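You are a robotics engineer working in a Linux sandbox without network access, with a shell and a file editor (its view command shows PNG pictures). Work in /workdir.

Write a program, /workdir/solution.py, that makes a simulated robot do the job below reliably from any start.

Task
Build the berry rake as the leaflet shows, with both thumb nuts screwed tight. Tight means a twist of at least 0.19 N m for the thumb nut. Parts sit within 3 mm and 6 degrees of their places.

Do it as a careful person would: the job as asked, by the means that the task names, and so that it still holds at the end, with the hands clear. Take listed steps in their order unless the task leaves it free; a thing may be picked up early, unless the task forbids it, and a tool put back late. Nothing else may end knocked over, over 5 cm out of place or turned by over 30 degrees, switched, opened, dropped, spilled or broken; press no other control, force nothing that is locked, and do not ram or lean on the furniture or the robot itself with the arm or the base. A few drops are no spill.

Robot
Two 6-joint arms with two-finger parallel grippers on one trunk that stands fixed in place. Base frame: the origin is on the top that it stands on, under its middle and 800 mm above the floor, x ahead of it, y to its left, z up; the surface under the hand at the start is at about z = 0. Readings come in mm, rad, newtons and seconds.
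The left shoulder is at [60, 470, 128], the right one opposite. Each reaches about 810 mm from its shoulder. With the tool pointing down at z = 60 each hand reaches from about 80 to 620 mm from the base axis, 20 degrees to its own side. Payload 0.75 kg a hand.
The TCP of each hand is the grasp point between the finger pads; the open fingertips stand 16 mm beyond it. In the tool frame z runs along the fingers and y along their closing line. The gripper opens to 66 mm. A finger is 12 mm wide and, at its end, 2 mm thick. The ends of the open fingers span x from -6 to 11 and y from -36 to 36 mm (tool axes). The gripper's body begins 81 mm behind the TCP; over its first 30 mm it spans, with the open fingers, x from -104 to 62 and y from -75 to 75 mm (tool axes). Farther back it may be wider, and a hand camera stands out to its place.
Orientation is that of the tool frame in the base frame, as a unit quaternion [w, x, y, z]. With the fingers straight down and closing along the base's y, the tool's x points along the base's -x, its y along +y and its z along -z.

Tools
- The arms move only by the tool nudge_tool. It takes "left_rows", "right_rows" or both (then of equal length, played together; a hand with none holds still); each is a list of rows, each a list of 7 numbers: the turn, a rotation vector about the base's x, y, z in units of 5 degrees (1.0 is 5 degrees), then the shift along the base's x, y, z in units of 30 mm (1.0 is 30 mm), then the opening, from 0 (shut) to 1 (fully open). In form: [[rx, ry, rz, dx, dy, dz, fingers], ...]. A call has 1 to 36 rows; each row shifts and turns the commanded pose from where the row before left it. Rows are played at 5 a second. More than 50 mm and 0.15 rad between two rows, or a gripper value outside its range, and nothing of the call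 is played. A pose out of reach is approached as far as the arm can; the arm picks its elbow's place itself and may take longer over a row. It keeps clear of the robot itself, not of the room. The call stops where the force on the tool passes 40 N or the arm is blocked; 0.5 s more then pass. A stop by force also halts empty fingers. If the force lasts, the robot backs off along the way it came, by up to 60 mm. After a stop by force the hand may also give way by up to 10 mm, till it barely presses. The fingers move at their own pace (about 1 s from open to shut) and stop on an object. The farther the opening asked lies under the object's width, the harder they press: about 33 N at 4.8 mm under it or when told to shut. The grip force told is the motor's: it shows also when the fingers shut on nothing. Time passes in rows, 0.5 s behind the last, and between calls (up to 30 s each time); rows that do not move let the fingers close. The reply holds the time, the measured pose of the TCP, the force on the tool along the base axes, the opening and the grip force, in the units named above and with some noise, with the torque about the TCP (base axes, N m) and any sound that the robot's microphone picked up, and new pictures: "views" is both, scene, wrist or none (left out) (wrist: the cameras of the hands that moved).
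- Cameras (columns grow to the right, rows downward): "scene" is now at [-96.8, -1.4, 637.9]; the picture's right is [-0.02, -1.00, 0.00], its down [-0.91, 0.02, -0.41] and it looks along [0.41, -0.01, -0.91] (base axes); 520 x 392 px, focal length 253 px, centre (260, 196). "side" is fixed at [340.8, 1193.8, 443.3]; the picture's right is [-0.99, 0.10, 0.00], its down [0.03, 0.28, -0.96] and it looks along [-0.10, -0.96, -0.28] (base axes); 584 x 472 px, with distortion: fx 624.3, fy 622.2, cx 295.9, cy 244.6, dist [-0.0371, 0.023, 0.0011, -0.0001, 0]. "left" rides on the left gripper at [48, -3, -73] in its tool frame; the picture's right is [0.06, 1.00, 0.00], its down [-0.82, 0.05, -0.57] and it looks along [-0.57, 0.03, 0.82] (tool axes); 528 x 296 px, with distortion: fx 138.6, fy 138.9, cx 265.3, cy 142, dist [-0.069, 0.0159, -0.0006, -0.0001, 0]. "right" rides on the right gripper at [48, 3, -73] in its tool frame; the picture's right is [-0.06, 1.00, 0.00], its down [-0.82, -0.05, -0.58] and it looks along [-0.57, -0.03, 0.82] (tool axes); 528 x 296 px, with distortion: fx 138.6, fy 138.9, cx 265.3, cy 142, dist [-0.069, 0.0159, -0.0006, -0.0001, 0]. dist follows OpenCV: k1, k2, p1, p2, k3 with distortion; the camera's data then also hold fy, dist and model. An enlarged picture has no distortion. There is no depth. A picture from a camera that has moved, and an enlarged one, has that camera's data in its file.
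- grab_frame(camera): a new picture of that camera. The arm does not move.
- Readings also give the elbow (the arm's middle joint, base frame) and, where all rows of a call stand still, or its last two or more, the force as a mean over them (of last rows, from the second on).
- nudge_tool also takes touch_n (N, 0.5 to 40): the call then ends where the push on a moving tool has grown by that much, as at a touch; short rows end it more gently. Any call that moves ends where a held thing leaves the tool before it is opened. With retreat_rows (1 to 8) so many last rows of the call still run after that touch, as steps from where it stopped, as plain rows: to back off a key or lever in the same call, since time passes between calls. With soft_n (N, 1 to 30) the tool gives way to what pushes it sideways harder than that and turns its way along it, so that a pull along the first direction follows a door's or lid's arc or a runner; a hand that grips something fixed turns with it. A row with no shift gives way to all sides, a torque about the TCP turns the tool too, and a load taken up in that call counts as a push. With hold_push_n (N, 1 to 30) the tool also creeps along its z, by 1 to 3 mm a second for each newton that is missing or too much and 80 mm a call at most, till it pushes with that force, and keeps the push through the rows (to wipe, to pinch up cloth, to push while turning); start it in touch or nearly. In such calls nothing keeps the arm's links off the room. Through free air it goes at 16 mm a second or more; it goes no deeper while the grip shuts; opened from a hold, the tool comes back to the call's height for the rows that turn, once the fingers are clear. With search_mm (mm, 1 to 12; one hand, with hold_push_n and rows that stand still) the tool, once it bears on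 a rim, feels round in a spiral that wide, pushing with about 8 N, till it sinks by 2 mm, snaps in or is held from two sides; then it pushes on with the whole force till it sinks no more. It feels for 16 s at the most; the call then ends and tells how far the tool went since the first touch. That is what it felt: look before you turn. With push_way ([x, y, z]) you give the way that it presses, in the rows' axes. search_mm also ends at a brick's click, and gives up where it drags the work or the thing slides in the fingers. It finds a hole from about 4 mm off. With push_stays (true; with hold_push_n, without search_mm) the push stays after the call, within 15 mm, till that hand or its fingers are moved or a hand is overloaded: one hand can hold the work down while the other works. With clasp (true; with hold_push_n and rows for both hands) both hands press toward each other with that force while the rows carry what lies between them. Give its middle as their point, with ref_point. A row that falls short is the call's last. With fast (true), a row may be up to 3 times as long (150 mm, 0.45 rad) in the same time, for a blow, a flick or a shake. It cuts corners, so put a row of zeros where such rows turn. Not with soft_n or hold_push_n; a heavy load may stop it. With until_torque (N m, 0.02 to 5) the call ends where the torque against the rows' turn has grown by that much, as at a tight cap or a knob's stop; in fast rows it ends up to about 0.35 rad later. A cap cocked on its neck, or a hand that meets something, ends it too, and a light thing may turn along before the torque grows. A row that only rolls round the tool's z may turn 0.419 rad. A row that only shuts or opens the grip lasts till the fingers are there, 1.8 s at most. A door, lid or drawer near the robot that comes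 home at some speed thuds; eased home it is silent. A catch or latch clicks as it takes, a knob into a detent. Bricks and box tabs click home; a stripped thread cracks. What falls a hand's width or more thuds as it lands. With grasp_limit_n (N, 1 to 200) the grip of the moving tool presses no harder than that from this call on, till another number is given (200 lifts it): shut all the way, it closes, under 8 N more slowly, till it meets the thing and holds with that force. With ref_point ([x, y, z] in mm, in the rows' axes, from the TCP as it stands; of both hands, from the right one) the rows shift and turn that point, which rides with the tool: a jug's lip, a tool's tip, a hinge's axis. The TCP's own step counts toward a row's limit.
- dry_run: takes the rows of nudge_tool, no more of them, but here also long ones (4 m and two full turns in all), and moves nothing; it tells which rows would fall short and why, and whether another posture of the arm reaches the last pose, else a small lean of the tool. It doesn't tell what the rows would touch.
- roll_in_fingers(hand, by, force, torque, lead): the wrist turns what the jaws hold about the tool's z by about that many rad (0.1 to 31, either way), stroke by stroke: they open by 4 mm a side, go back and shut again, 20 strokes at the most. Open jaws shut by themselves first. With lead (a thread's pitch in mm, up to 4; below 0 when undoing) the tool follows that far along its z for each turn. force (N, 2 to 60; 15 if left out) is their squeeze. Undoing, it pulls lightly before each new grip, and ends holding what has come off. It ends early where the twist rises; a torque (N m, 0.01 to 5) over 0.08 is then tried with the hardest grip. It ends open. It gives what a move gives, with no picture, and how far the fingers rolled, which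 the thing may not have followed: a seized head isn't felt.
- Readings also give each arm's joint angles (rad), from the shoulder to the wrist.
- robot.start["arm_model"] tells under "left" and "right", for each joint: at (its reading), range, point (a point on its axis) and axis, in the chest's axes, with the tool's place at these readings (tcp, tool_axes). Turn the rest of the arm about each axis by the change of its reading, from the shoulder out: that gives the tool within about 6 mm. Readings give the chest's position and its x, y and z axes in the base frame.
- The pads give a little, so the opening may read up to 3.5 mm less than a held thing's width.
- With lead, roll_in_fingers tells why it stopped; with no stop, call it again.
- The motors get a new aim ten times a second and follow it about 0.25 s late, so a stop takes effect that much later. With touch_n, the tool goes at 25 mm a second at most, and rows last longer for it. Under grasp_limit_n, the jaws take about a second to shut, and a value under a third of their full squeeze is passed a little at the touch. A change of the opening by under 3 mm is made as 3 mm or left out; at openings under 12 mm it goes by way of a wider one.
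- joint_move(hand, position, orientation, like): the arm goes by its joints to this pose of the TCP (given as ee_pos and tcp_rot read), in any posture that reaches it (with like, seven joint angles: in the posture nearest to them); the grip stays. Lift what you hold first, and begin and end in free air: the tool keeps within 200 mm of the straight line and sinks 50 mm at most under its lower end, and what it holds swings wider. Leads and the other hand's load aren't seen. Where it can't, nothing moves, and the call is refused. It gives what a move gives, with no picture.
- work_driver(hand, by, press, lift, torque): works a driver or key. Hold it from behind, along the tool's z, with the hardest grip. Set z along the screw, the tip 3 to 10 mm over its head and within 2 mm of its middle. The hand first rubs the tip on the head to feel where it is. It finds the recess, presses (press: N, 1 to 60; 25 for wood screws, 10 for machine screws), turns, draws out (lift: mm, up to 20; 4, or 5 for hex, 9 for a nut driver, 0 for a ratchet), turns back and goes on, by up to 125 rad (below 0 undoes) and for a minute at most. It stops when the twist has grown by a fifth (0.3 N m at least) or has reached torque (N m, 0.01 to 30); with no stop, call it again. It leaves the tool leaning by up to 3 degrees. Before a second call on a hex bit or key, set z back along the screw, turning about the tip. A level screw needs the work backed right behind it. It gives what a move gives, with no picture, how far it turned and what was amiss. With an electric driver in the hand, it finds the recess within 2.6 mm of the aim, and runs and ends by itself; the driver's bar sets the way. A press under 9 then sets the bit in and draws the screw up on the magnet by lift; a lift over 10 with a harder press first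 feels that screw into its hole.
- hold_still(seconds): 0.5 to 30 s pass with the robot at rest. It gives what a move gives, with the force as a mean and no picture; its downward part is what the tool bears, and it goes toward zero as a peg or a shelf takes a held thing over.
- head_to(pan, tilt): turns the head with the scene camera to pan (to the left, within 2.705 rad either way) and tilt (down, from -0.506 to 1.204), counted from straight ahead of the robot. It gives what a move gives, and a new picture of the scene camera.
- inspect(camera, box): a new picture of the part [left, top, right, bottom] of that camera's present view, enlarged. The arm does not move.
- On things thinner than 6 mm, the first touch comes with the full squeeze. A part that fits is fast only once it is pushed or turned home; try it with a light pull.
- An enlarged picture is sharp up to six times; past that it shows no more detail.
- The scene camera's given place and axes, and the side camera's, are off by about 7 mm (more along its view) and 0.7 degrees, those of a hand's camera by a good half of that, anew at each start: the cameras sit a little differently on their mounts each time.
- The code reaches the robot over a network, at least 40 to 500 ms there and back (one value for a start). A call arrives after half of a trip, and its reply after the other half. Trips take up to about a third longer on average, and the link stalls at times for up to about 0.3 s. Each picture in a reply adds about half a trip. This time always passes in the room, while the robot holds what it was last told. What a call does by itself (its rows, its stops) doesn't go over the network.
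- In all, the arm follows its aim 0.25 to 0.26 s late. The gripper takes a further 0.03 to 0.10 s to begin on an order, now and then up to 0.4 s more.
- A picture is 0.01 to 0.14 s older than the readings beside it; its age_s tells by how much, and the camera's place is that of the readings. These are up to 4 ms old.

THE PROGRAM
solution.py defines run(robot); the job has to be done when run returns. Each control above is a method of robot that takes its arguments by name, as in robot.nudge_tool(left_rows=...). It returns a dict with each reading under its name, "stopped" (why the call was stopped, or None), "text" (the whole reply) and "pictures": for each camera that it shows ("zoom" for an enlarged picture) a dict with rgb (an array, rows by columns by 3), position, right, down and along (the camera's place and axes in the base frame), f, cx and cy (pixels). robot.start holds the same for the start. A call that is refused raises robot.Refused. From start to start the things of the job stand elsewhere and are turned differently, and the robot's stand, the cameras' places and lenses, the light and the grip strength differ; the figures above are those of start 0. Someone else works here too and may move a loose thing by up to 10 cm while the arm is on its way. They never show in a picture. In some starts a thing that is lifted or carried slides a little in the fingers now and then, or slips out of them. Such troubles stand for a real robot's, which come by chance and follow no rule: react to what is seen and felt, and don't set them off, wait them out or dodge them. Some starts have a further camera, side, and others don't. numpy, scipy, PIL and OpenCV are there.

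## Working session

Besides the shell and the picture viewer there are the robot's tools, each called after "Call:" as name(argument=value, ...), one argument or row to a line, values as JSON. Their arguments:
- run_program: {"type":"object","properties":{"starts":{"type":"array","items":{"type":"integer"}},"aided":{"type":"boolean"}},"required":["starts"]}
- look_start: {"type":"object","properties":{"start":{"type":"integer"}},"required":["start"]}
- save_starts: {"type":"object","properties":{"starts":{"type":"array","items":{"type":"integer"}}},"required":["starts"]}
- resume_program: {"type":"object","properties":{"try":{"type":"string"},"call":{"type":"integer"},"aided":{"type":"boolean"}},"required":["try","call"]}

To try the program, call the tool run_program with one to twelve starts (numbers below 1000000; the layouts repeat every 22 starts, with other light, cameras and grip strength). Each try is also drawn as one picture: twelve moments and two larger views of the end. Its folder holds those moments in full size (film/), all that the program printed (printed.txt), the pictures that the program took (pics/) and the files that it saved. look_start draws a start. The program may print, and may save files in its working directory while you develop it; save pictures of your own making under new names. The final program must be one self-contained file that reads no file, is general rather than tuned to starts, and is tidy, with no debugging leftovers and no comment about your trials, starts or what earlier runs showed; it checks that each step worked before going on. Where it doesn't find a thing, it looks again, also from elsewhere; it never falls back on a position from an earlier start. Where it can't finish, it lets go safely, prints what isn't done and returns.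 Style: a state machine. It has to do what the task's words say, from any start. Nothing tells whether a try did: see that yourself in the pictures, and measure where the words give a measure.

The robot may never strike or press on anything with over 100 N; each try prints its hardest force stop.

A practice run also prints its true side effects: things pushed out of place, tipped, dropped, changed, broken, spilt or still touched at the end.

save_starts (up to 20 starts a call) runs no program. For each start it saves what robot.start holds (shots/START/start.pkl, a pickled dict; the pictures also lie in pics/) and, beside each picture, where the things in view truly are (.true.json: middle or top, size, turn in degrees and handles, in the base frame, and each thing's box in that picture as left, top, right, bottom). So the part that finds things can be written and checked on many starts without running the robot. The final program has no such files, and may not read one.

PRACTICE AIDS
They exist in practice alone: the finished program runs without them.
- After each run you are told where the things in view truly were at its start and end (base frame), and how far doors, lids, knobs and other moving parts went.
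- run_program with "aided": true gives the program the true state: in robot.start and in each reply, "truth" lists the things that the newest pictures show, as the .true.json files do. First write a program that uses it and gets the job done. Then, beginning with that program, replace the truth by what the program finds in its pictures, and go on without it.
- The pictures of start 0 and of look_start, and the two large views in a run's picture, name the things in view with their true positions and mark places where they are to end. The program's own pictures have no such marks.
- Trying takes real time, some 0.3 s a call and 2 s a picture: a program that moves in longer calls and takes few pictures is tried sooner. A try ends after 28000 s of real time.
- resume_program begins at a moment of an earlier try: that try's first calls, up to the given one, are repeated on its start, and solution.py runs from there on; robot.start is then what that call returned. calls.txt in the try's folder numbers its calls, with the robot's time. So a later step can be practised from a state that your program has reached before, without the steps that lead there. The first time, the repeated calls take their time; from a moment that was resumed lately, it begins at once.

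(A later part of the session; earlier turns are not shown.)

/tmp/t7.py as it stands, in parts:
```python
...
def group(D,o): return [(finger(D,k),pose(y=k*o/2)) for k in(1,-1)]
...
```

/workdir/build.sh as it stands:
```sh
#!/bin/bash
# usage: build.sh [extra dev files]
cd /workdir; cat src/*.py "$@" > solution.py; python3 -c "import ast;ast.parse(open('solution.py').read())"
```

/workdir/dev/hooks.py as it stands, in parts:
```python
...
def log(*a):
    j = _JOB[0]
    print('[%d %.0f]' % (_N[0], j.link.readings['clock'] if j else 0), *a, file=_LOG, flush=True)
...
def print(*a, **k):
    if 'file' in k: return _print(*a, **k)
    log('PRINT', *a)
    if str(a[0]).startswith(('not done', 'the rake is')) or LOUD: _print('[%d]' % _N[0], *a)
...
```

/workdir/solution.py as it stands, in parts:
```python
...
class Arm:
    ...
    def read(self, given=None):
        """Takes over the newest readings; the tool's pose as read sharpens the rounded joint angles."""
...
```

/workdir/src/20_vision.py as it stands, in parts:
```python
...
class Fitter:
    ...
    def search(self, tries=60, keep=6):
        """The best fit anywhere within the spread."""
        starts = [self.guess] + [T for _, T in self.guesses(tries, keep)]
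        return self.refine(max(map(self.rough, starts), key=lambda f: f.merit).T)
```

```bash
cd /workdir && grep -n -i "body" runs/039_start87/log.txt | cut -c1-200 | head -80
```

```text
45:[99 166]   body [ 328.8 -253.3   13.1] yaw -0.5 tilt 0.1
48:[104 172]   body [ 328.7 -253.6   12.9] yaw -0.6 tilt 0.2
65:[122 198]   body [ 329.6 -253.6   12.9] yaw -0.6 tilt 0.1
84:[148 241]   body [ 329.7 -252.7   12.8] yaw -0.6 tilt 0.1
87:[153 247]   body [ 329.5 -253.    12.8] yaw -0.7 tilt 0.1
105:[173 276]   body [ 326.5 -252.9   12.7] yaw -1.3 tilt 0.2
127:[200 319]   body [ 326.5 -252.8   12.9] yaw -1.4 tilt 0.0
133:[206 327]   body [ 329.4 -250.9   12.9] yaw -3.0 tilt 0.0
141:[218 345]   body [ 329.7 -251.    13. ] yaw -3.0 tilt 0.1
145:[223 357]   body [ 329.  -250.7   13. ] yaw -2.8 tilt 0.0
175:[252 399]   body [ 329.1 -251.1   13. ] yaw -3.0 tilt 0.0
178:[257 405]   body [ 329.4 -251.3   12.9] yaw -3.1 tilt 0.0
187:[270 422]   body [ 329.6 -252.9   13. ] yaw -3.7 tilt 0.0
205:[289 449]   body [ 326.6 -251.9   13. ] yaw -3.2 tilt 0.0
221:[308 479]   body [ 325.7 -251.5   12.9] yaw -3.1 tilt 0.1
224:[313 485]   body [ 325.8 -251.8   13. ] yaw -3.2 tilt 0.1
238:[332 512]   body [ 326.  -251.9   12.9] yaw -3.1 tilt 0.1
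254:[351 544]   body [ 325.7 -251.7   12.9] yaw -3.1 tilt 0.1
273:[372 574]   body [ 325.9 -251.7   12.9] yaw -3.1 tilt 0.1
289:[392 609]   body [ 326.4 -250.9   13. ] yaw -3.2 tilt 0.0
325:[439 674]   body [ 326.9 -251.    12.8] yaw -3.1 tilt 0.2
344:[469 724]   body [ 325.4 -251.3   13. ] yaw -3.1 tilt 0.1
347:[474 730]   body [ 325.5 -251.4   13. ] yaw -3.2 tilt 0.0
360:[489 751]   body [ 325.2 -251.9   13. ] yaw -3.1 tilt 0.1
367:[494 758]   body [ 325.1 -252.    13. ] yaw -3.1 tilt 0.1
377:[528 814]   body [ 325.5 -252.9   13. ] yaw -3.8 tilt 0.1
382:[556 863]   body [ 325.4 -252.8   13. ] yaw -3.9 tilt 0.2
386:[582 909]   body [ 325.5 -253.8   13. ] yaw -4.6 tilt 0.1
391:[610 958]   body [ 324.7 -254.4   13. ] yaw -5.4 tilt 0.1
395:[636 1004]   body [ 325.3 -253.9   13. ] yaw -5.2 tilt 0.1
403:[654 1041]   body [ 326.6 -252.7   13. ] yaw -4.3 tilt 0.0
412:[663 1057]   body [ 326.8 -252.8   13. ] yaw -4.3 tilt 0.1
420:[672 1073]   body [ 327.6 -252.6   13.1] yaw -4.2 tilt 0.2
429:[681 1091]   body [ 328.1 -252.4   13. ] yaw -4.3 tilt 0.1
438:[693 1113]   body [ 329.5 -252.2   13. ] yaw -4.3 tilt 0.1
447:[703 1132]   body [ 330.  -251.7   13. ] yaw -4.9 tilt 0.1
458:[715 1150]   body [ 330.5 -251.1   13.1] yaw -4.9 tilt 0.1
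471:[725 1175]   body [ 331.2 -251.6   13. ] yaw -4.8 tilt 0.0
486:[755 1220]   body [ 330.3 -251.    13. ] yaw -4.9 tilt 0.0
489:[761 1228]   body [ 331.  -250.5   13. ] yaw -4.6 tilt 0.0
500:[779 1251]   body [ 330.4 -251.1   13. ] yaw -4.8 tilt 0.0
503:[786 1260]   body [ 330.8 -251.2   13. ] yaw -4.9 tilt 0.0
518:[809 1293]   body [ 331.3 -250.9   12.9] yaw -4.9 tilt 0.0
525:[814 1299]   body [ 330.9 -250.9   13. ] yaw -4.9 tilt 0.1
536:[852 1360]   body [ 328.7 -250.4   13. ] yaw -7.7 tilt 0.0
541:[881 1410]   body [ 327.5 -251.1   13. ] yaw -8.0 tilt 0.0
546:[909 1459]   body [ 325.9 -251.9   13. ] yaw -8.5 tilt 0.0
550:[935 1505]   body [ 325.7 -251.4   13. ] yaw -9.4 tilt 0.0
555:[965 1557]   body [ 325.8 -250.4   13. ] yaw -9.6 tilt 0.0
564:[984 1597]   body [ 313.8 -241.7   13. ] yaw -26.1 tilt 0.1
576:[997 1621]   body [ 314.4 -241.5   13. ] yaw -26.4 tilt 0.0
588:[1009 1639]   body [ 314.8 -241.4   12.9] yaw -26.3 tilt 0.0
598:[1020 1658]   body [ 314.6 -240.7   13. ] yaw -26.9 tilt 0.1
606:[1025 1665]   body [ 314.4 -240.9   13. ] yaw -26.6 tilt 0.1
```

```bash
cd /workdir && sed -n 552,580p runs/039_start87/log.txt | cut -c1-220; sed -n 963,988p runs/039_start87/calls.txt | cut -c1-260
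```

```text
[935 1505]   nut in tool [ 0.8  0.2 16. ] h 1.8 yaw 7 [] []
[940 1514]   relax surround push [0. 0. 0.] moved [-0.1 -0.1  0.1] F [-1. -3. -1.]
[965 1557]   fit f184_sight_rake.jpg match 0.55 n 467 [-0.04  0.17 -0.08  0.18  1.25 -0.17]
[965 1557]   body [ 325.8 -250.4   13. ] yaw -9.6 tilt 0.0
[965 1557]   fit f185_sight_part.jpg match 0.70 n 128 [-0.18 -0.19  9.52 -0.2  -0.24  0.91]
[965 1557]   nut in tool [ 0.1  0.2 14.1] h 0.9 yaw 10 [] []
[980 1594] STOPPED nudge_tool stopped in row 7 (right hand): the torque grew by the amount asked; the commanded pose is now the measured one
[980 1594]   roll 60 went 36 {'until_torque': 0.08} M -0.23 F [1.1 2.7 0.4] open 24.8 z 118.0 True
[981 1596]   relax ease push [-0.5 -1.9 -3.8] moved [1.  0.7 0.1] F [5. 5. 1.]
[984 1597]   fit f186_sight_rake.jpg match 0.19 n 335 [-0.01  0.09  1.23  1.43 -0.19  0.23]
[984 1597]   wide sight_rake 0.55 [  0.01   0.27 -16.23 -11.63   8.68  -0.07]
[984 1597]   fit f187_sight_rake.jpg match 0.54 n 363 [ 0.03  0.27 -0.02  0.17 -0.04 -0.12]
[984 1597]   body [ 313.8 -241.7   13. ] yaw -26.1 tilt 0.1
[984 1597]   fit f188_sight_part.jpg match 0.70 n 137 [ 0.09  0.07 -6.65 -0.04 -0.44  0.41]
[984 1597]   nut in tool [ 0.4  0.8 14.7] h 0.4 yaw 23 [] []
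[987 1604]      sink 2.0>0.1 [ 0.  -0.1] F [4. 4. 7.]
[988 1605]      sink 2.0>0.0 [ 0.  -0.1] F [-3. -4.  0.]
[989 1607]      sink 2.0>0.0 [ 0.  -0.1] F [-3. -3.  1.]
[990 1608]      sink 2.0>0.0 [-0.1 -0.1] F [-4. -4.  6.]
[991 1610]      sink 2.0>0.1 [0.  0.1] F [-5. -4.  6.]
[992 1611]      sink 2.0>-0.0 [0.  0.1] F [-1.  0. 15.]
[993 1618]   roll 16 went 15 {'until_torque': 0.22} M 0.34 F [-1.6 -3.1 13.4] open 24.5 z 116.8 False
[994 1620]   relax ease push [-0.6  0.2 -9.8] moved [-0.   0.1  0.2] F [6. 7. 1.]
[997 1621]   fit f189_sight_rake.jpg match 0.56 n 403 [ 0.03  0.26 -0.16  0.9   0.27 -0.16]
[997 1621]   body [ 314.4 -241.5   13. ] yaw -26.4 tilt 0.0
[997 1621]   fit f190_sight_part.jpg match 0.69 n 152 [ 0.15 -0.14 11.16 -0.15 -0.3   0.3 ]
[997 1621]   nut in tool [ 1.9  0.4 13.6] h 0.3 yaw 11 [] []
[1000 1627]      sink 2.0>0.1 [ 0. -0.] F [2. 2. 4.]
[1001 1628]      sink 2.0>-0.0 [-0.  -0.2] F [-3. -3.  0.]
963 1556.9 s nudge_tool
964 1557.4 s inspect
965 1558.0 s inspect
966 1560.4 s nudge_tool
967 1562.1 s nudge_tool
968 1567.6 s nudge_tool
969 1569.1 s nudge_tool
970 1570.7 s nudge_tool
971 1572.3 s nudge_tool
972 1576.4 s nudge_tool
973 1578.0 s nudge_tool
974 1579.5 s nudge_tool
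975 1581.3 s nudge_tool
976 1586.3 s nudge_tool
977 1587.9 s nudge_tool
978 1589.5 s nudge_tool
979 1591.1 s nudge_tool
980 1594.5 s nudge_tool
981 1595.8 s nudge_tool
982 1597.4 s nudge_tool
983 1597.8 s inspect
984 1598.5 s inspect
985 1601.1 s nudge_tool
986 1602.7 s nudge_tool
987 1604.0 s nudge_tool
988 1605.4 s nudge_tool
```

```bash
cd /workdir && grep -n "^def \|^class \|    def " src/70_hand.py; sed -n '/def run_down/,$p' src/70_hand.py
```

```text
5:class Hand:
14:    def __init__(self, arm, world):
22:    def travel(self, goal):
28:    def above(self, T, height, least=0.0):
35:    def rise(self, height, pace):
44:    def parked(self):
47:    def park(self):
56:    def go_over(self, tool):
67:    def calibrate(self):
88:    def view_of(self, shape, T, margin=12.0):
92:    def ahead(self, points):
99:    def scout(self, part, places):
109:    def sight_part(self, part, sigma, view=None):
120:    def lies_reversed(self, part, tool):
134:    def sight_held(self, more=(), needed=True):
142:        def fitted(guess, turn, slide, tries, keep):
159:    def sight_rake(self, more=(), without=None):
168:        def fitted(guess, yaw, lateral, tries):
181:    def holds(self):
184:    def present_pinch(self):
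187:    def askew(self):
191:    def can_set(self, T, lift):
195:    def check_hold(self):
199:    def sink(self, depth, firmness=8.0, step=3.0, overrun=10.0):
220:    def ease(self):
226:    def approach(self, plan):
242:    def pick(self, plan):
259:    def close_on(self, part, pinch):
275:    def hold_up(self, place):
281:    def take_over(self, part, pinch):
293:    def back_away(self):
300:    def open_up(self):
307:    def let_go(self):
311:    def draw_back(self):
322:    def lowest(self, tool):
326:    def set_down(self, place):
336:    def square_up(self, place):
347:    def holding_at(self, place):
351:    def held_points(self, points):
355:    def heights_over(self, seat):
358:    def sight_both(self):
363:    def line_up(self, place, within, marks=None):
367:    def hover(self, place):
379:    def fit_on(self, seat):
401:    def lift_out(self, seat):
406:    def slot_in(self, seat):
410:        def dipped(pitch, back, depth, aside=0.0):
413:        def behind():
416:        def let_down(aside):
449:    def check_seated(self, part, seat):
461:    def nut_grip(self, seat, height):
469:    def go_over_nut(self, nut):
473:    def sight_nut(self, nut):
484:    def surround(self, tool):
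488:        def miss():
502:    def stroke(self, tool, sweep, pace, torque, press=0.0):
520:    def run_down(self, nut):
530:    def tighten(self, nut, stops):
    def run_down(self, nut):
        """Screws the nut down till it bears, looking after each turn; the loose rake doesn't yet turn with it."""
        for _ in range(int(THREAD_LENGTH / THREAD_PITCH) + 5):
            height, tool = self.sight_nut(nut)
            low = height < 1.5 * THREAD_PITCH
            pace, torque = (6.1, 0.08) if low else (15.1, 0.12)
            if any(self.stroke(tool @ pose(rz=-30), 60, pace, torque) for _ in range(6)) and low:
                return
        raise Setback('the %s does not come to bear' % nut.name)

    def tighten(self, nut, stops):
        """Presses the rake down and turns the nut by two flats; True once the full torque has ended so many strokes.

        It presses harder where the rake turns along; fingers that keep slipping press less and are asked for less of a margin.
        """
        press = 6.0
        for attempt in range(20):
            before = self.world.body
            _, tool = self.sight_nut(nut)
            if yaw_of(inv(before) @ self.world.body) < -2.5 and attempt:
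                press = min(press + 2, 10)
            elif attempt > 3:
                press = max(press - 0.7, 3)
            start = yaw_of(inv(tool) @ nut.T) % NUT_FACET - 30
            stops -= self.stroke(tool @ pose(rz=start), 16, 1.0, TIGHT + float(np.interp(attempt, (4, 9), (0.03, 0.004))), press)
            if not stops:
                return True
        return False
```

```bash
cd /workdir && grep -n "  body" runs/039_start94/log.txt | cut -c1-200 | awk '{print $1,$2,$(NF-2)}' | tr '\n' ';'
```

```text
45:[99 124] -0.1;48:[106 129] -0.1;65:[122 145] 0.1;84:[149 178] 0.1;88:[154 181] 0.1;108:[175 202] 0.6;127:[202 236] 0.8;130:[207 239] 0.8;149:[236 267] 0.5;169:[263 301] 0.5;174:[271 308] 0.5;193:[291 327] 0.6;210:[314 356] 1.0;214:[325 365] 1.0;231:[348 387] 1.0;248:[370 415] 0.9;267:[397 441] 0.9;283:[417 469] 0.8;328:[483 532] 0.7;363:[534 610] 0.8;366:[540 615] 0.7;381:[559 633] 0.6;388:[564 637] 0.5;398:[599 680] 0.8;403:[628 718] 0.6;407:[654 752] 0.7;411:[680 787] 0.2;416:[709 825] -0.2;423:[728 855] -3.0;431:[737 869] -2.5;439:[746 883] -3.6;447:[755 896] -3.7;457:[769 914] -3.5;467:[781 927] -3.2;477:[794 942] -3.2;494:[817 970] -3.2;498:[822 974] -3.2;512:[837 989] -2.7;520:[842 994] -2.9;532:[878 1039] -3.6;539:[911 1082] -3.8;544:[937 1118] -3.9;555:[973 1165] -3.6;560:[977 1171] -3.7;575:[1024 1226] -4.5;580:[1050 1273] -4.8;590:[1060 1286] -17.4;603:[1072 1300] -17.8;619:[1088 1318] -18.4;626:[1094 1330] -18.3;
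```

```bash
cd /workdir && sed -n 455,520p src/70_hand.py; sed -n 576,592p runs/039_start94/log.txt | cut -c1-200; sed -n 412,424p runs/039_start94/log.txt | cut -c1-200
```

```text
        if not self.sight_part(part, spread(2, 1.5, 1.5, 3), view):
            raise Setback('the %s does not show in its seat' % part.name)
        return twist_between(self.world.body @ seat, part.T, part.middle())

    # ---- screwing

    def nut_grip(self, seat, height):
        """The tool's pose in the middle of a stroke, round a nut that far over its seat; None if out of reach."""
        for yaw in (-90 * self.arm.side, 90 * self.arm.side):
            middle = self.world.body @ pose(*seat[:3, 3], rz=yaw) @ pose(z=6.5 + 0.8 * height + TIP_Z, ry=180)
            if all(self.arm.solve(shifted(middle, z=up) @ pose(rz=end)) is not None for up, end in ((0, 32), (22, -32))):
                return middle
        return None

    def go_over_nut(self, nut):
        self.arm.order = self.ROUND_NUT
        self.travel(self.above(self.nut_grip(nut.seat, THREAD_LENGTH), 30, 18))

    def sight_nut(self, nut):
        """Looks at a nut on its stud; returns its height over the seat and the tool's pose for turning it."""
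        off = self.check_seated(nut, nut.seat)
        if np.hypot(*off[3:5]) > 2.5 or not -2 < off[5] < THREAD_LENGTH + 2.5:
            raise Setback('the %s is not on its stud' % nut.name)
        height = float(np.clip(off[5], 0, THREAD_LENGTH))
        tool = self.nut_grip(nut.seat, height)
        if tool is None:
            raise Setback('the %s has gone out of reach' % nut.name)
        return height, shifted(tool, *off[3:5])

    def surround(self, tool):
        """Brings the open fingers round the nut; with its joints left slack, the hand doesn't creep during the strokes."""
        arm, tip = self.arm, [(0, 0, TIP_Z)]

        def miss():
            return np.abs(apply(arm.tool, tip) - apply(tool, tip)).max()

        arm.roll_freely(np.degrees(turn_vector(inv(arm.tool) @ tool)[2]))
        if arm.tool[2, 3] > tool[2, 3] + 8:
            arm.settle(shifted(tool, z=14), (1, 1, 2), tip)
            self.sink(arm.tool[2, 3] - tool[2, 3] - 1, 5.0)
            self.ease()
        if miss() > 1.8:
            arm.settle(tool, (1.2, 1.2, 1.2), tip, 6)
            arm.relax(arm.bias())
        if miss() > 6.5:
            raise Setback('the fingers did not get round the nut')

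    def stroke(self, tool, sweep, pace, torque, press=0.0):
        """Turns the nut clockwise once, from this pose of the tool on; True where the torque ends it."""
        arm = self.arm
        self.surround(tool)
        free = arm.bias()
        if abs(arm.grip(0) - self.ON_NUT) > 1.6:
            raise Setback('the fingers shut to %.1f mm on the nut' % arm.opening)
        if press:
            self.sink(4, press, 2.0, 2.5 * press)
        stopped = arm.roll(sweep, pace, until_torque=torque)
        if press or stopped:
            self.free = free
            self.ease()
        arm.grip(self.ROUND_NUT)
        if stopped and 'torque' not in stopped:
            raise Setback('the wrist was stopped: %s' % stopped)
        return bool(stopped)

    def run_down(self, nut):
[1024 1226]   fit f194_sight_part.jpg match 0.77 n 136 [ 0.28 -0.3   8.67  0.04  0.14  1.45]
[1024 1226]   nut in tool [ 1.   0.  14.6] h 1.5 yaw 9 [] []
[1050 1273]   fit f195_sight_rake.jpg match 0.44 n 463 [ 0.11  0.37 -0.11  0.09 -0.29 -0.73]
[1050 1273]   fit f196_sight_rake.jpg match 0.44 n 463 [ 0.15  0.34 -0.    0.24 -0.1  -0.72]
[1050 1273]   body [327.5 -44.9  13. ] yaw -4.8 tilt 0.1
[1050 1273]   fit f197_sight_part.jpg match 0.75 n 131 [ 0.17 -0.19 12.15  0.13  0.18  0.21]
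[1050 1273]   nut in tool [-0.6 -0.3 15.1] h 0.2 yaw 12 [] []
[1054 1278]   relax surround push [0. 0. 0.] moved [ 0.   0.2 -1.3] F [  7. -10.   2.]
[1056 1284] STOPPED nudge_tool stopped in row 10 (left hand): the torque grew by the amount asked; the commanded pose is now the measured one
[1056 1284]   roll 60 went -58 {'until_torque': 0.08} M -0.21 F [ 3.5 -5.8  1.7] open 24.5 z 116.5 True
[1057 1285]   relax ease push [ 1.3  2.6 -9.7] moved [-0.  -0.1 -0. ] F [-2.  2. -4.]
[1060 1286]   fit f198_sight_rake.jpg match 0.16 n 477 [-0.07  0.06 -0.65  0.23  2.91 -0.06]
[1060 1286]   wide sight_rake 0.45 [  0.04   0.24 -12.61 -10.82   6.98  -0.61]
[1060 1286]   fit f199_sight_rake.jpg match 0.45 n 593 [ 0.05  0.23 -0.03  0.16 -0.08 -0.66]
[1060 1286]   body [316.5 -38.1  13. ] yaw -17.4 tilt 0.0
[1060 1286]   fit f200_sight_part.jpg match 0.72 n 137 [  0.49  -0.25 -12.67   0.25   0.21   0.21]
[1060 1286]   nut in tool [-0.2  0.1 13.2] h 0.2 yaw 17 [] []
[680 787]   fit f145_sight_part.jpg match 0.80 n 132 [-0.06 -0.02  4.09 -0.1  -0.26  1.53]
[680 787]   nut in tool [-0.8 -0.3 16.3] h 1.5 yaw 4 [] []
[684 792]   relax surround push [0. 0. 0.] moved [0.2 0.3 0. ] F [ 2.  3. -0.]
[709 825]   fit f146_sight_rake.jpg match 0.61 n 550 [ 0.11  0.05 -0.38  0.53 -0.71  0.33]
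[709 825]   body [322.8 -51.7  13.1] yaw -0.2 tilt 0.1
[709 825]   fit f147_sight_part.jpg match 0.76 n 131 [-0.01  0.04  3.97 -0.26 -0.23  0.44]
[709 825]   nut in tool [-0.8 -0.1 14.6] h 0.4 yaw 4 [] []
[724 853] STOPPED nudge_tool stopped in row 3 (right hand): the torque grew by the amount asked; the commanded pose is now the measured one
[724 853]   roll 60 went 5 {'until_torque': 0.08} M -0.23 F [0.5 1.7 0.1] open 24.5 z 118.1 True
[725 854]   relax ease push [-2.5 -5.4 -1.1] moved [ 3.1  3.5 -0.2] F [4. 4. 5.]
[728 855]   fit f148_sight_rake.jpg match 0.57 n 517 [-0.18  0.5  -2.74  4.03  5.34 -0.4 ]
[728 855]   body [326.7 -46.5  12.9] yaw -3.0 tilt 0.1
[728 855]   fit f149_sight_part.jpg match 0.79 n 137 [-0.08 -0.03  0.21  0.22 -0.37  0.06]
```

```bash
cd /workdir && grep -n "nut\|NUT" src/80_job.py | head -60; grep -n "NUT\|THREAD\|STUD\|TIGHT" src/2*.py src/30*.py src/10*.py | head -30
```

```text
6:SIDES, NUTS = ('near side', 'far side'), ('first nut', 'second nut')
10:         Step('right nut', NUTS, NUT_SEATS['right']), Step('left nut', NUTS, NUT_SEATS['left']))
82:        return part is not None and (part.screwed or part.shape is not NUT)
108:    def hand_at(self, nut):
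109:        """Brings the nearest hand that reaches a nut on its stud over it."""
110:        able = [hand for hand in self.hands.values() if hand.nut_grip(nut.seat, THREAD_LENGTH) is not None]
112:            raise Setback('no hand reaches the %s' % nut.name)
113:        hand = min(able, key=lambda hand: np.linalg.norm(hand.arm.tool[:3, 3] - nut.middle()))
115:        hand.go_over_nut(nut)
129:        turn, most = (tilt_of(part.T), 8) if part.shape is NUT else (np.degrees(np.linalg.norm(off[:3])), 4)
151:        for name in ('comb',) + NUTS:
175:        loose = [self.world.parts[name] for name in NUTS if self.number < 3]
214:                    and part.loose() and part.shape is NUT and world.in_the_way(part, part.T)]
265:        nut = self.fitted(self.step)
266:        hand = self.hand_at(nut)
267:        hand.run_down(nut)
268:        nut.tight = hand.tighten(nut, 2)
270:        off = hand.check_seated(nut, nut.seat)
271:        print('the %s is %s, %.1f mm over its place' % (self.step.name, 'tight' if nut.tight else 'down', off[5]))
274:        if not nut.tight and not self.setbacks:
276:        nut.screwed = True
280:        """Tries the first nut again, now that the second one presses on the handle too."""
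281:        nut = self.fitted(STEPS[-2])
282:        hand = self.hand_at(nut)
283:        nut.tight = hand.tighten(nut, 1)
342:        print('not done: the full torque on the ' + ' and the '.join(unsure) if unsure else 'the rake is built and both nuts are tight')
src/25_parts.py:68:NUT = Shape([lathe([(13, 5), (13, 16)], pose(rz=15), 12), lathe([(7, 0), (7, 5)], pose(rz=15), 12)],
src/25_parts.py:90:NUT_SEATS = {'right': pose(14.5, -50, 82), 'left': pose(14.5, 50, 82)}
src/25_parts.py:93:THREAD_LENGTH, THREAD_PITCH = 5.0, 1.0
src/25_parts.py:94:NUT_FACET = 30
src/25_parts.py:95:TIGHT = 0.19
src/30_kinds.py:96:    'nut': Kind(NUT, ('brass',), nut_pinches(), [(0, 0, 0)], 16, 0.5,
src/30_kinds.py:97:                [(0, 0), (0, 35), (0, 90), (0, 180)], tuple(range(0, 360, NUT_FACET)), proud=THREAD_LENGTH, spin=10.0),
```

```bash
cd /workdir && ls runs/039_start87 | head -12; ls runs/039_start87 | grep -v "^f[0-9]\|state_"
```

```text
calls.txt
drives.pkl
f001_find_board.jpg
f002_find_board.jpg
f003_identify.jpg
f004_identify.jpg
f005_identify.jpg
f006_sight_fingers.jpg
f007_calibrate.jpg
f008_calibrate.jpg
f009_calibrate.jpg
f010_calibrate.jpg
calls.txt
drives.pkl
film
film.png
log.txt
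pics
printed.txt
solution.py
```

```bash
cd /workdir && cat > tools/yw.py <<'E'
import glob,re,sys
for d in sorted(glob.glob('/workdir/runs/*/log.txt')):
    if d.split('/')[3] < sys.argv[1]: continue
    out=[];last=None;first=None;flag=False
    for l in open(d):
        m=re.search(r'  body \[.*\] yaw (\S+)',l)
        if "'until_torque': 0.08" in l and 'True' in l: flag=re.search(r'went (\S+)',l).group(1)
        if m:
            y=float(m.group(1))
            if first is None:first=y
            if flag: out.append('%.0f'%(y-last)); flag=False
            last=y
    if out: print(d.split('/')[3][:3]+'/'+d.split('start')[1].split('/')[0],','.join(out),'T%.0f'%(last-first),end=' | ')
E
python3 tools/yw.py 020
```

```text
021/20 0,-1 T-7 | 021/21 -1,-4,-0 T-23 | 021/28 -1 T-2 | 024/44 -0,-2 T-12 | 024/45 -0 T-2 | 024/46 -1,-1 T-7 | 024/47 -1 T-12 | 024/49 0,-1 T-8 | 024/51 -1,-0 T-5 | 024/53 -0,-0 T-4 | 024/55 -0,-21,-6 T-31 | 024/56 -0 T-1 | 024/57 -1,-0 T-8 | 024/61 0,-1 T-5 | 025/45 0,-0 T-6 | 025/47 -3,-10 T-23 | 025/48 -0,-0 T-5 | 025/50 -0,-1 T-8 | 025/52 1,-0 T-7 | 025/53 2,-1 T-21 | 025/54 0,-1 T-4 | 025/55 -0,-3 T-6 | 025/56 -0,-0 T-8 | 025/57 -0,-0 T-14 | 025/58 -1,-1,-1 T-28 | 025/59 0,-1 T-7 | 027/60 0,-0 T-3 | 027/62 -0,-0 T-8 | 027/63 -0,0 T-1 | 027/64 -0,-2,-1,-1,-0 T-13 | 027/65 0,-1,-0,0,-1,-1,-0,-1 T-10 | 027/67 -0,-0 T-4 | 027/68 0,-0 T-6 | 027/69 0,-1 T-5 | 027/71 -0,1 T-12 | 027/72 1,0 T-16 | 031/73 -1,-0 T-9 | 031/74 -0,-0 T-4 | 031/75 0,-0 T-7 | 031/76 -0,-0 T-5 | 031/77 -1,-1 T-8 | 031/78 0,-1 T-5 | 031/79 1,0 T-6 | 031/80 0,-0 T-6 | 031/81 0,-1 T-5 | 031/82 -0,-0 T-4 | 031/83 -5,-0 T-14 | 031/84 -2,-0 T-8 | 039/85 1,-0 T-4 | 039/86 -0,-0 T-7 | 039/87 1,-16 T-26 | 039/88 1,0 T-7 | 039/89 -0,-0 T-5 | 039/90 -4,-0 T-6 | 039/91 0,0 T-8 | 039/92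 -0,-0 T-5 | 039/93 -0,0 T-3 | 039/94 -3,-13 T-18 | 039/95 1,-0 T-8 | 039/96 0,-5 T-10 | 
```

```bash
cd /workdir && ./build.sh && cat > tools/unused.py <<'E'
import ast,re,collections
s=open('/workdir/solution.py').read()
t=ast.parse(s)
words=collections.Counter(re.findall(r'[A-Za-z_]\w*',s))
uses=collections.Counter()
for n in ast.walk(t):
    if isinstance(n,ast.Name) and isinstance(n.ctx,ast.Load): uses[n.id]+=1
    if isinstance(n,ast.Attribute) and isinstance(n.ctx,ast.Load): uses[n.attr]+=1
for n in ast.walk(t):
    if isinstance(n,(ast.FunctionDef,ast.ClassDef)) and not uses[n.name] and not n.name.startswith('__'): print('def',n.name,n.lineno)
    if isinstance(n,ast.Name) and isinstance(n.ctx,ast.Store) and not uses[n.id] and n.id!='_': print('var',n.id,n.lineno)
    if isinstance(n,ast.Attribute) and isinstance(n.ctx,ast.Store) and not uses[n.attr]: print('attr',n.attr,n.lineno)
    if isinstance(n,(ast.Import,ast.ImportFrom)):
        for a in n.names:
            if not uses[(a.asname or a.name).split('.')[0]]: print('import',a.name)
    if isinstance(n,ast.FunctionDef):
        loc={x.id for x in ast.walk(n) if isinstance(x,ast.Name) and isinstance(x.ctx,ast.Load)}
        for a in n.args.args+n.args.kwonlyargs:
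            if a.arg not in loc and a.arg not in('self','_'): print('arg',n.name,a.arg,n.lineno)
        for x in ast.walk(n):
            if isinstance(x,ast.Name) and isinstance(x.ctx,ast.Store) and x.id not in loc and x.id!='_': print('local',n.name,x.id,x.lineno)
L=[len(l) for l in s.splitlines()]
print(len(L),'lines; over 120:',sum(l>120 for l in L),'over 130:',sum(l>130 for l in L),'over 140',sum(l>140 for l in L))
E
python3 tools/unused.py; cat src/10_geom.py src/20_vision.py
```

```text
arg misses goal 1117
def survey 2295
def choose 2309
def locate 2317
def hand_over 2378
def verify 2405
def screw 2411
def retighten 2426
def recover 2434
def regrip 2452
def give_up 2465
def finish 2486
2494 lines; over 120: 61 over 130: 5 over 140 0
from collections import namedtuple
from dataclasses import dataclass
from enum import Enum, auto
from itertools import islice, permutations, product

import numpy as np
import cv2
from scipy.spatial import ConvexHull
from scipy.spatial.transform import Rotation


# ---------------------------------------------------------------- poses (4 x 4, mm)

def pose(x=0.0, y=0.0, z=0.0, rx=0.0, ry=0.0, rz=0.0):
    """A pose from a place and turns in degrees about x, then y, then z."""
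    T = np.eye(4)
    T[:3, :3] = Rotation.from_euler('xyz', [rx, ry, rz], degrees=True).as_matrix()
    T[:3, 3] = x, y, z
    return T


def frame(R, p):
    T = np.eye(4)
    T[:3, :3], T[:3, 3] = R, p
    return T


def inv(T):
    return frame(T[:3, :3].T, -T[:3, :3].T @ T[:3, 3])


def apply(T, P):
    return np.asarray(P, float) @ T[:3, :3].T + T[:3, 3]


def unit(v):
    v = np.asarray(v, float)
    return v / np.maximum(np.linalg.norm(v, axis=-1, keepdims=True), 1e-12)


def turn_matrix(vector):
    return cv2.Rodrigues(np.asarray(vector, float))[0]


def turn_vector(R):
    return Rotation.from_matrix(R[:3, :3]).as_rotvec()


def angle_between(A, B):
    return float(np.linalg.norm(turn_vector(B @ inv(A))))


def twisted(T, twist, pivot):
    """T turned by twist[:3] (rad) about pivot and then shifted by twist[3:]."""
    R = turn_matrix(twist[:3])
    return frame(R @ T[:3, :3], R @ (T[:3, 3] - pivot) + pivot + twist[3:])


def twist_between(A, B, pivot=None):
    """The twist that takes A to B, about pivot (A's origin if left out)."""
    pivot = A[:3, 3] if pivot is None else pivot
    M = B @ inv(A)
    return np.r_[turn_vector(M), apply(M, pivot) - pivot]


def shifted(T, x=0.0, y=0.0, z=0.0):
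    return pose(x, y, z) @ T


def levelled(T, z):
    """T set upright at that height."""
    return pose(T[0, 3], T[1, 3], z, rz=yaw_of(T))


def yaw_of(T):
    return float(np.degrees(np.arctan2(T[1, 0], T[0, 0])))


def tilt_of(T):
    return float(np.degrees(np.arccos(np.clip(T[2, 2], -1, 1))))


def wrap(angle, period=360.0):
    return (angle + period / 2) % period - period / 2


# ---------------------------------------------------------------- shapes

class Solid:
    """A convex solid: its bounding planes and its edges, which count in a fit with that weight."""

    def __init__(self, points, weight=1.0):
        self.points, self.weight = np.asarray(points, float), weight
        hull = ConvexHull(self.points)
        faces = hull.equations
        self.planes = faces[np.unique(faces.round(4) + 0.0, axis=0, return_index=True)[1]]
        self.edges = []
        for i, (corners, others) in enumerate(zip(hull.simplices, hull.neighbors)):
            for k, j in enumerate(others):
                if j > i and faces[i, :3] @ faces[j, :3] < 0.9999:
                    a, b = self.points[np.delete(corners, k)]
                    self.edges.append((a, b, faces[i, :3], faces[j, :3]))

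    def holds(self, P, margin=0.0):
        return (P @ self.planes[:, :3].T + self.planes[:, 3] < margin).all(axis=1)


def box(xs, ys, zs, weight=1.0):
    return Solid([(x, y, z) for x in xs for y in ys for z in zs], weight)


def slab(outline, ys, weight=1.0):
    """An outline in x and z, drawn out along y."""
    return Solid([(x, y, z) for x, z in outline for y in ys], weight)


def lathe(profile, place=None, sides=24, weight=1.0):
    """A turned solid about the z of place, from (radius, height) pairs."""
    angles = np.arange(sides) * 2 * np.pi / sides
    points = [(r * np.cos(a), r * np.sin(a), z) for r, z in profile for a in angles]
    return Solid(points if place is None else apply(place, points), weight)


def rod(a, b, radius, sides=8, weight=1.0):
    a, b = np.asarray(a, float), np.asarray(b, float)
    turn = Rotation.align_vectors([b - a], [[0, 0, 1]])[0].as_matrix()
    return lathe([(radius, 0), (radius, np.linalg.norm(b - a))], frame(turn, a), sides, weight)


class Shape:
    """Convex solids and the rims of bores, with sample points along all their edges."""

    def __init__(self, solids, bores=(), rough=None, step=2.5):
        self.solids, self.step = list(solids), step
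        self.rough = rough or self.solids
        rows = [self._edge_rows(s) for s in self.solids if s.weight]
        rows += [self._rim_rows(*bore) for bore in bores]
        self.rows = np.vstack(rows) if rows else np.zeros((0, 14))
        corners = np.vstack([s.points for s in self.solids])
        self.low, self.high = corners.min(axis=0), corners.max(axis=0)
        self.middle = (self.low + self.high) / 2
        self.corners = np.array([(x, y, z) for x in (0, 1) for y in (0, 1) for z in (0, 1)]) * (self.high - self.low) + self.low
        cloud = np.vstack([corners, self.rows[:, :3]])
        self.cloud = cloud[np.unique(np.round(cloud / 7), axis=0, return_index=True)[1]]

    def _edge_rows(self, solid):
        """Per sample: point, tangent, both face normals, weighted length, and whether only an outline shows it."""
        rows = []
        for a, b, n1, n2 in solid.edges:
            length = np.linalg.norm(b - a)
            count = max(1, int(round(length / self.step)))
            rest = np.r_[(b - a) / length, n1, n2, solid.weight * length / count, n1 @ n2 > 0.85]
            points = a + np.outer((np.arange(count) + 0.5) / count, b - a)
            rows.append(np.c_[points, np.tile(rest, (count, 1))])
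        rows = np.vstack(rows)
        P, n1, n2 = rows[:, :3], rows[:, 6:9], rows[:, 9:12]
        out, across = unit(n1 + n2), unit(n1 - n2)
        covered = np.zeros((3, len(rows)), bool)
        for other in self.solids:
            if other is not solid:
                for k, way in enumerate((out, across, -across)):
                    covered[k] |= other.holds(P + 0.2 * way)
        free = ~covered.any(axis=0)
        crease = covered[0] & (covered[1] ^ covered[2])
        return rows[free | crease]

    @staticmethod
    def _rim_rows(centre, radius, up):
        angles = np.arange(20) * 2 * np.pi / 20
        ring = np.c_[np.cos(angles), np.sin(angles), 0 * angles]
        normal = np.tile([0.0, 0.0, up], (20, 1))
        return np.c_[centre + radius * ring, np.cross(normal, ring), normal, normal,
                     np.full(20, 2 * radius * 2 * np.pi / 20), np.zeros(20)]

    def distance(self, P, far=30.0):
        """About how far the nearest of the points lies from the shape; below zero inside it."""
        P = P[((P > self.low - far) & (P < self.high + far)).all(axis=1)]
        if not len(P):
            return far
        return min(far, *((P @ s.planes[:, :3].T + s.planes[:, 3]).max(axis=1).min() for s in self.rough))

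    def hides(self, P, eye):
        """Which of the points this shape hides from the eye, all in the shape's frame."""
        hidden = np.zeros(len(P), bool)
        near = np.flatnonzero(_pierces(np.r_[np.c_[np.eye(3), -self.high], np.c_[-np.eye(3), self.low]], P, eye, 0.0))
        for solid in self.solids:
            if len(near):
                hit = _pierces(solid.planes, P[near], eye, 0.12)
                hidden[near[hit]] = True
                near = near[~hit]
        return hidden


def _pierces(planes, P, eye, shrink):
    start = P @ planes[:, :3].T + (planes[:, 3] + shrink)
    slope = (planes[:, :3] @ eye + planes[:, 3] + shrink) - start
    slope[np.abs(slope) < 1e-9] = 1e-9
    t = -start / slope
    enter = np.maximum(np.where(slope < 0, t, 0).max(axis=1), 0)
    return enter < np.minimum(np.where(slope > 0, t, 1).min(axis=1), 1)


# ---------------------------------------------------------------- pictures and model fitting

class View:
    """A picture with its camera; place is the camera's pose in the frame that one works in."""
    BINS = 8

    def __init__(self, picture, place=None):
        self.rgb = np.ascontiguousarray(picture['rgb'][:, :, :3]).astype(np.float32)
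        self.height, self.width = self.rgb.shape[:2]
        self.focal = np.array([picture['f'], picture.get('fy', picture['f'])], float)
        self.centre = np.array([picture['cx'], picture['cy']], float) - 0.5
        self.dist = picture.get('dist')
        self.place = camera_pose(picture) if place is None else place
        self._oriented = None

    @property
    def eye(self):
        return self.place[:3, 3]

    def project(self, P):
        Q = (np.asarray(P, float) - self.eye) @ self.place[:3, :3]
        xy = Q[..., :2] / np.maximum(Q[..., 2:], 1e-3)
        if self.dist is not None:
            r2 = np.minimum((xy ** 2).sum(axis=-1, keepdims=True), 6.0)
            xy = xy * (1 + self.dist[0] * r2 + self.dist[1] * r2 ** 2)
        return xy * self.focal + self.centre

    def ray(self, uv):
        xy = (np.asarray(uv, float) - self.centre) / self.focal
        return np.concatenate([xy, np.ones_like(xy[..., :1])], axis=-1) @ self.place[:3, :3].T

    def on_level(self, uv, z):
        ray = self.ray(uv)
        return self.eye + ray * (z - self.eye[2]) / ray[..., 2:]

    def inside(self, uv, border=3):
        return ((uv >= border) & (uv <= np.array([self.width, self.height]) - 1 - border)).all(axis=-1)

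    def holds(self, shape, T):
        return self.inside(self.project(apply(T, shape.cloud))).mean() > 0.9

    def sample(self, uv):
        flat = uv.reshape(len(uv), -1, 2).astype(np.float32)
        colours = cv2.remap(self.rgb, flat, None, cv2.INTER_LINEAR, borderMode=cv2.BORDER_REPLICATE)
        return colours.reshape(uv.shape[:-1] + (3,))

    def scale(self, point):
        """Pixels to the millimetre at a point."""
        return self.focal[0] / np.linalg.norm(point - self.eye)

    def silhouette(self, shape, T, grow=0):
        mask = np.zeros((self.height, self.width), np.uint8)
        for solid in shape.rough:
            P = apply(T, solid.points)
            if ((P - self.eye) @ self.place[:3, 2]).min() > 5:
                cv2.fillConvexPoly(mask, cv2.convexHull(self.project(P).round().astype(np.int32)), 1)
        return cv2.dilate(mask, np.ones((2 * grow + 1,) * 2)) > 0

    def gradients(self):
        """For each pixel: how clear an edge it lies on, and the direction of that edge's normal."""
        log = np.log(cv2.GaussianBlur(self.rgb, (0, 0), 0.9) + 14)
        gx, gy = (_tinted(cv2.Sobel(log, cv2.CV_32F, a, 1 - a) / 4) for a in (1, 0))
        xx, xy, yy = ((a * b).sum(axis=2) for a, b in ((gx, gx), (gx, gy), (gy, gy)))
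        power = np.hypot(xx - yy, 2 * xy)
        return power / (power + 0.10 ** 2), 0.5 * np.arctan2(2 * xy, xx - yy)

    def ribbing(self, spacing):
        """For each pixel: how much of the fine detail over a patch of the table around it repeats at this spacing."""
        period = spacing * self.scale(self.on_level((self.width / 2, self.height / 2), 0))
        ground = self.on_level(np.stack(np.meshgrid(np.arange(self.width), np.arange(self.height)), axis=-1), 12.0)
        grey = np.log(self.rgb.mean(axis=2) + 14)
        grey -= cv2.GaussianBlur(grey, (0, 0), period / 3)

        def around(layer):
            return cv2.GaussianBlur(np.float32(layer), (0, 0), period)

        phases = (ground @ (np.cos(a), np.sin(a), 0) * 2 * np.pi / spacing for a in np.radians(np.arange(0, 180, 5)))
        power = np.max([sum(around(grey * wave(k * phase)) ** 2 for wave in (np.cos, np.sin) for k in (1, 2))
                        for phase in phases], axis=0)
        patch = cv2.getStructuringElement(cv2.MORPH_ELLIPSE, (int(4.5 * period) | 1,) * 2)
        return cv2.morphologyEx(2 * power / (around(grey ** 2) + 0.012 ** 2), cv2.MORPH_OPEN, patch)

    def likeness(self, material, strictness=1.0):
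        """Which pixels look like this material; the steel comb is told by the even spacing of its tines."""
        if material == 'steel':
            ribbing = self.ribbing(TINE_SPACING)
            return ribbing > 0.45 * strictness * ribbing.max()
        r, g, b = np.moveaxis(np.log(cv2.GaussianBlur(self.rgb, (0, 0), 0.8) + 10), 2, 0)
        glare = (self.rgb[:, :, 0] > 240) & (g - b > 0.24 * strictness)
        return {'red': r - np.maximum(g, b) - np.abs(g - b) > 0.5 * strictness,
                'blue': b - np.maximum(r, g) > 0.23 * strictness,
                'wood': (g - b > 0.24 * strictness) & (g - b < 0.6 / strictness) & (np.abs(r - g - 0.14) < 0.19 / strictness),
                'brass': (g - b > 0.55 * strictness) & (np.abs(r - g - 0.27) < 0.33 / strictness) | glare}[material]

    def oriented(self):
        """Half-size maps of edge strength, one for each direction of the edge's normal."""
        if self._oriented is None:
            strength, angle = self.gradients()
            maps = []
            for k in range(self.BINS):
                layer = (strength * np.cos(angle - k * np.pi / self.BINS) ** 8).astype(np.float32)
                layer = cv2.GaussianBlur(cv2.dilate(layer, np.ones((3, 3))), (0, 0), 1.2)[::2, ::2]
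                maps.append(layer - 0.6 * cv2.blur(layer, (15, 15)))
            self._oriented = np.array(maps)
        return self._oriented


def camera_pose(picture):
    axes = np.array([picture['right'], picture['down'], picture['along']], float).T
    return frame(Rotation.from_matrix(axes).as_matrix(), picture['position'])


def _tinted(change):
    """A change of colour with the change of hue stressed, as shadows change mostly brightness."""
    grey = change.mean(axis=-1, keepdims=True)
    return 0.577 * grey + 1.3 * (change - grey)


def spread(tilt, yaw, lateral, height):
    """Standard deviations of a pose in degrees and mm, as a twist."""
    return np.r_[np.radians([tilt, tilt, yaw]), lateral, lateral, height]


class Outline:
    """The edge samples of a group of shapes that one view shows."""

    def __init__(self, view, group, T, occluders, limit):
        everything = [(shape, T @ place) for shape, place in group] + list(occluders)
        points, tangents, lengths = [], [], []
        for shape, place in group:
            rows, here = shape.rows, T @ place
            sight = unit(apply(inv(here), view.eye) - rows[:, :3])
            f1, f2 = (sight * rows[:, 6:9]).sum(axis=1), (sight * rows[:, 9:12]).sum(axis=1)
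            rows = rows[np.where(rows[:, 13] > 0, f1 * f2 < 0, np.maximum(f1, f2) > 0.03)]
            P = apply(here, rows[:, :3])
            keep = view.inside(view.project(P)) & ((P - view.eye) @ view.place[:3, 2] > 15)
            points.append(P[keep])
            tangents.append(rows[keep, 3:6] @ here[:3, :3].T)
            lengths.append(rows[keep, 12])
        P, D, length = np.vstack(points), np.vstack(tangents), np.concatenate(lengths)
        pixels = np.linalg.norm(view.project(P + D * 0.1) - view.project(P), axis=1) * 10 * length
        chance = np.minimum(pixels / 4, 1)
        chance *= min(1.0, 1.5 * limit / max(chance.sum(), 1))
        keep = (np.arange(len(P)) * 0.6180339887) % 1 < chance
        P, D = P[keep], D[keep]
        for shape, place in everything:
            back = inv(place)
            keep = ~shape.hides(apply(back, P), apply(back, view.eye))
            P, D = P[keep], D[keep]
        self.view, self.P, self.D = view, apply(inv(T), P), D @ T[:3, :3]

    def at(self, T):
        """The samples' places, pixels and picture normals with the group at T."""
        P = apply(T, self.P)
        uv = self.view.project(P)
        along = unit(self.view.project(P + self.D @ T[:3, :3].T * 0.1) - uv)
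        return P, uv, np.c_[-along[:, 1], along[:, 0]]

    def slopes(self, P, normal, pivot):
        """How far each sample moves along its normal for a twist about pivot."""
        uv = self.view.project(P)
        g = np.stack([((self.view.project(P + 0.05 * e) - uv) * normal).sum(axis=1) / 0.05 for e in np.eye(3)], axis=1)
        return np.c_[np.cross(P - pivot, g), g]

    def edges(self, uv, normal, reach):
        """Offsets and strengths of the picture's edges along each normal."""
        steps = np.arange(-reach - 3, reach + 4)
        along = np.c_[normal[:, 1], -normal[:, 0]]
        grid = (uv[:, None, None] + steps[None, :, None, None] * normal[:, None, None]
                + np.array([-2.0, -1, 0, 1, 2])[None, None, :, None] * along[:, None, None])
        profile = self.view.sample(grid).mean(axis=2)
        change = profile[:, 3:-1] - profile[:, 1:-3]
        level = (profile[:, 4:] + profile[:, :-4]) / 2 + 14
        size = np.linalg.norm(change, axis=2)
        before, here, after = size[:, :-2], size[:, 1:-1], size[:, 2:]
        power = (_tinted(change / level)[:, 1:-1] ** 2).sum(axis=2)
        strength = power / (power + 0.09 ** 2) * (0.6 + 0.4 * power / (power + 0.4 ** 2))
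        strength *= (here >= before) & (here > after)
        offset = np.clip(0.5 * (before - after) / np.minimum(before - 2 * here + after, -1e-6), -0.5, 0.5)
        return steps[3:-3] + offset, strength


class Fit:
    """A fitted pose, the share of its edges that the pictures bear out, and how sure it is."""

    def __init__(self, T, match=0.0, count=0, evidence=None, merit=-np.inf):
        self.T, self.match, self.count, self.evidence, self.merit = T, match, count, evidence, merit

    def good(self, match=0.4, count=40):
        return self.match >= match and self.count >= count


class Fitter:
    """Fits a rigid group of shapes to views, given a guess and its spread or covariance about a pivot."""

    def __init__(self, views, group, guess, sigma, occluders=(), pivot=None, axes=None):
        self.views, self.guess, self.occluders = views, guess, occluders
        self.group = [(group, np.eye(4))] if isinstance(group, Shape) else group
        self.pivot = guess[:3, 3] if pivot is None else np.asarray(pivot, float)
        self.root = np.diag(sigma) if np.ndim(sigma) == 1 else np.linalg.cholesky(sigma)
        if axes is not None:
            self.root = np.kron(np.eye(2), axes[:3, :3]) @ self.root
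        self.stiffness = np.linalg.inv(self.root @ self.root.T)

    def outlines(self, T, limit):
        found = [Outline(view, self.group, T, self.occluders, limit) for view in self.views]
        return [o for o in found if len(o.P) > 3]

    def refine(self, T, widths=(1.6, 1.1, 0.8, 0.7), limit=700):
        """Pulls the outline onto the nearest edges, with ever less tolerance."""
        result, outlines = Fit(T), []
        for stage, width in enumerate(widths):
            if stage % 3 == 0:
                outlines = self.outlines(T, limit)
            if not outlines:
                return Fit(T)
            J, offsets, strengths = [], [], []
            for outline in outlines:
                P, uv, normal = outline.at(T)
                offset, strength = outline.edges(uv, normal, int(2.5 * width + 1.5))
                J.append(outline.slopes(P, normal, self.pivot))
                offsets.append(offset)
                strengths.append(strength * outline.view.inside(uv)[:, None])
            J, offsets, strengths = np.vstack(J), np.vstack(offsets), np.vstack(strengths)
            strayed, step = twist_between(self.guess, T, self.pivot), np.zeros(6)
            for _ in range(5):
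                pull = strengths * np.exp(-0.5 * ((offsets - (J @ step)[:, None]) / width) ** 2)
                share = pull / (pull.sum(axis=1, keepdims=True) + 0.25)
                gain = 0.15 / width ** 2
                H = gain * (J.T * share.sum(axis=1)) @ J + self.stiffness
                step = np.linalg.solve(H, gain * J.T @ (share * offsets).sum(axis=1) - self.stiffness @ strayed)
            T = twisted(T, step, self.pivot)
            strayed += step
            match = float(pull.max(axis=1).mean())
            merit = match - 0.004 * strayed @ self.stiffness @ strayed
            result = Fit(T, match, len(J), H - self.stiffness, merit)
        return result

    def guesses(self, tries, keep):
        """The most promising poses with their scores: draws from the spread, each slid over the first view."""
        outline = Outline(self.views[0], self.group, self.guess, self.occluders, 220)
        if len(outline.P) < 10:
            return []
        view, maps = outline.view, outline.view.oriented()
        P, uv, _ = outline.at(self.guess)
        slide = np.array([outline.slopes(P, np.tile(e, (len(P), 1)), self.pivot).mean(axis=0) for e in np.eye(2)]) @ self.root
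        solve = np.linalg.pinv(slide)
        reach = int(np.clip(1.5 * np.linalg.norm(slide, axis=1).max(), 3, 60))
        padded = np.pad(maps, ((0, 0), (reach, reach), (reach, reach)))
        moves = 2.0 * np.stack(np.meshgrid(*[np.arange(-reach, reach + 1)] * 2), axis=-1)
        cost = 0.004 * ((moves @ solve.T) ** 2).sum(axis=-1)
        draws = np.random.default_rng(0).normal(size=(tries, 6)) * 1.2
        draws[0] = 0
        found = []
        for draw in draws - draws @ (solve @ slide).T:
            T = twisted(self.guess, self.root @ draw, self.pivot)
            _, uv, normal = outline.at(T)
            ok = view.inside(uv, 1)
            bins = np.round(np.arctan2(normal[ok, 1], normal[ok, 0]) * View.BINS / np.pi).astype(int) % View.BINS
            score = np.zeros(cost.shape, np.float32)
            for k, (u, v) in zip(bins, np.round(uv[ok] / 2).astype(int)):
                score += padded[k, v:v + 2 * reach + 1, u:u + 2 * reach + 1]
            score = score / len(uv) - cost - 0.002 * draw @ draw
            best = np.unravel_index(score.argmax(), score.shape)
            found.append((score[best], T, uv.mean(axis=0) + moves[best]))
        poses = []
        for score, T, aim in sorted(found, key=lambda f: -f[0])[:keep]:
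            for _ in range(2):
                T = twisted(T, self.root @ solve @ (aim - outline.at(T)[1].mean(axis=0)), self.pivot)
            poses.append((score, T))
        return poses

    def rough(self, T):
        return self.refine(T, (5.0, 3.5, 2.4, 1.6, 1.1), 300)

    def search(self, tries=60, keep=6):
        """The best fit anywhere within the spread."""
        starts = [self.guess] + [T for _, T in self.guesses(tries, keep)]
        return self.refine(max(map(self.rough, starts), key=lambda f: f.merit).T)
```

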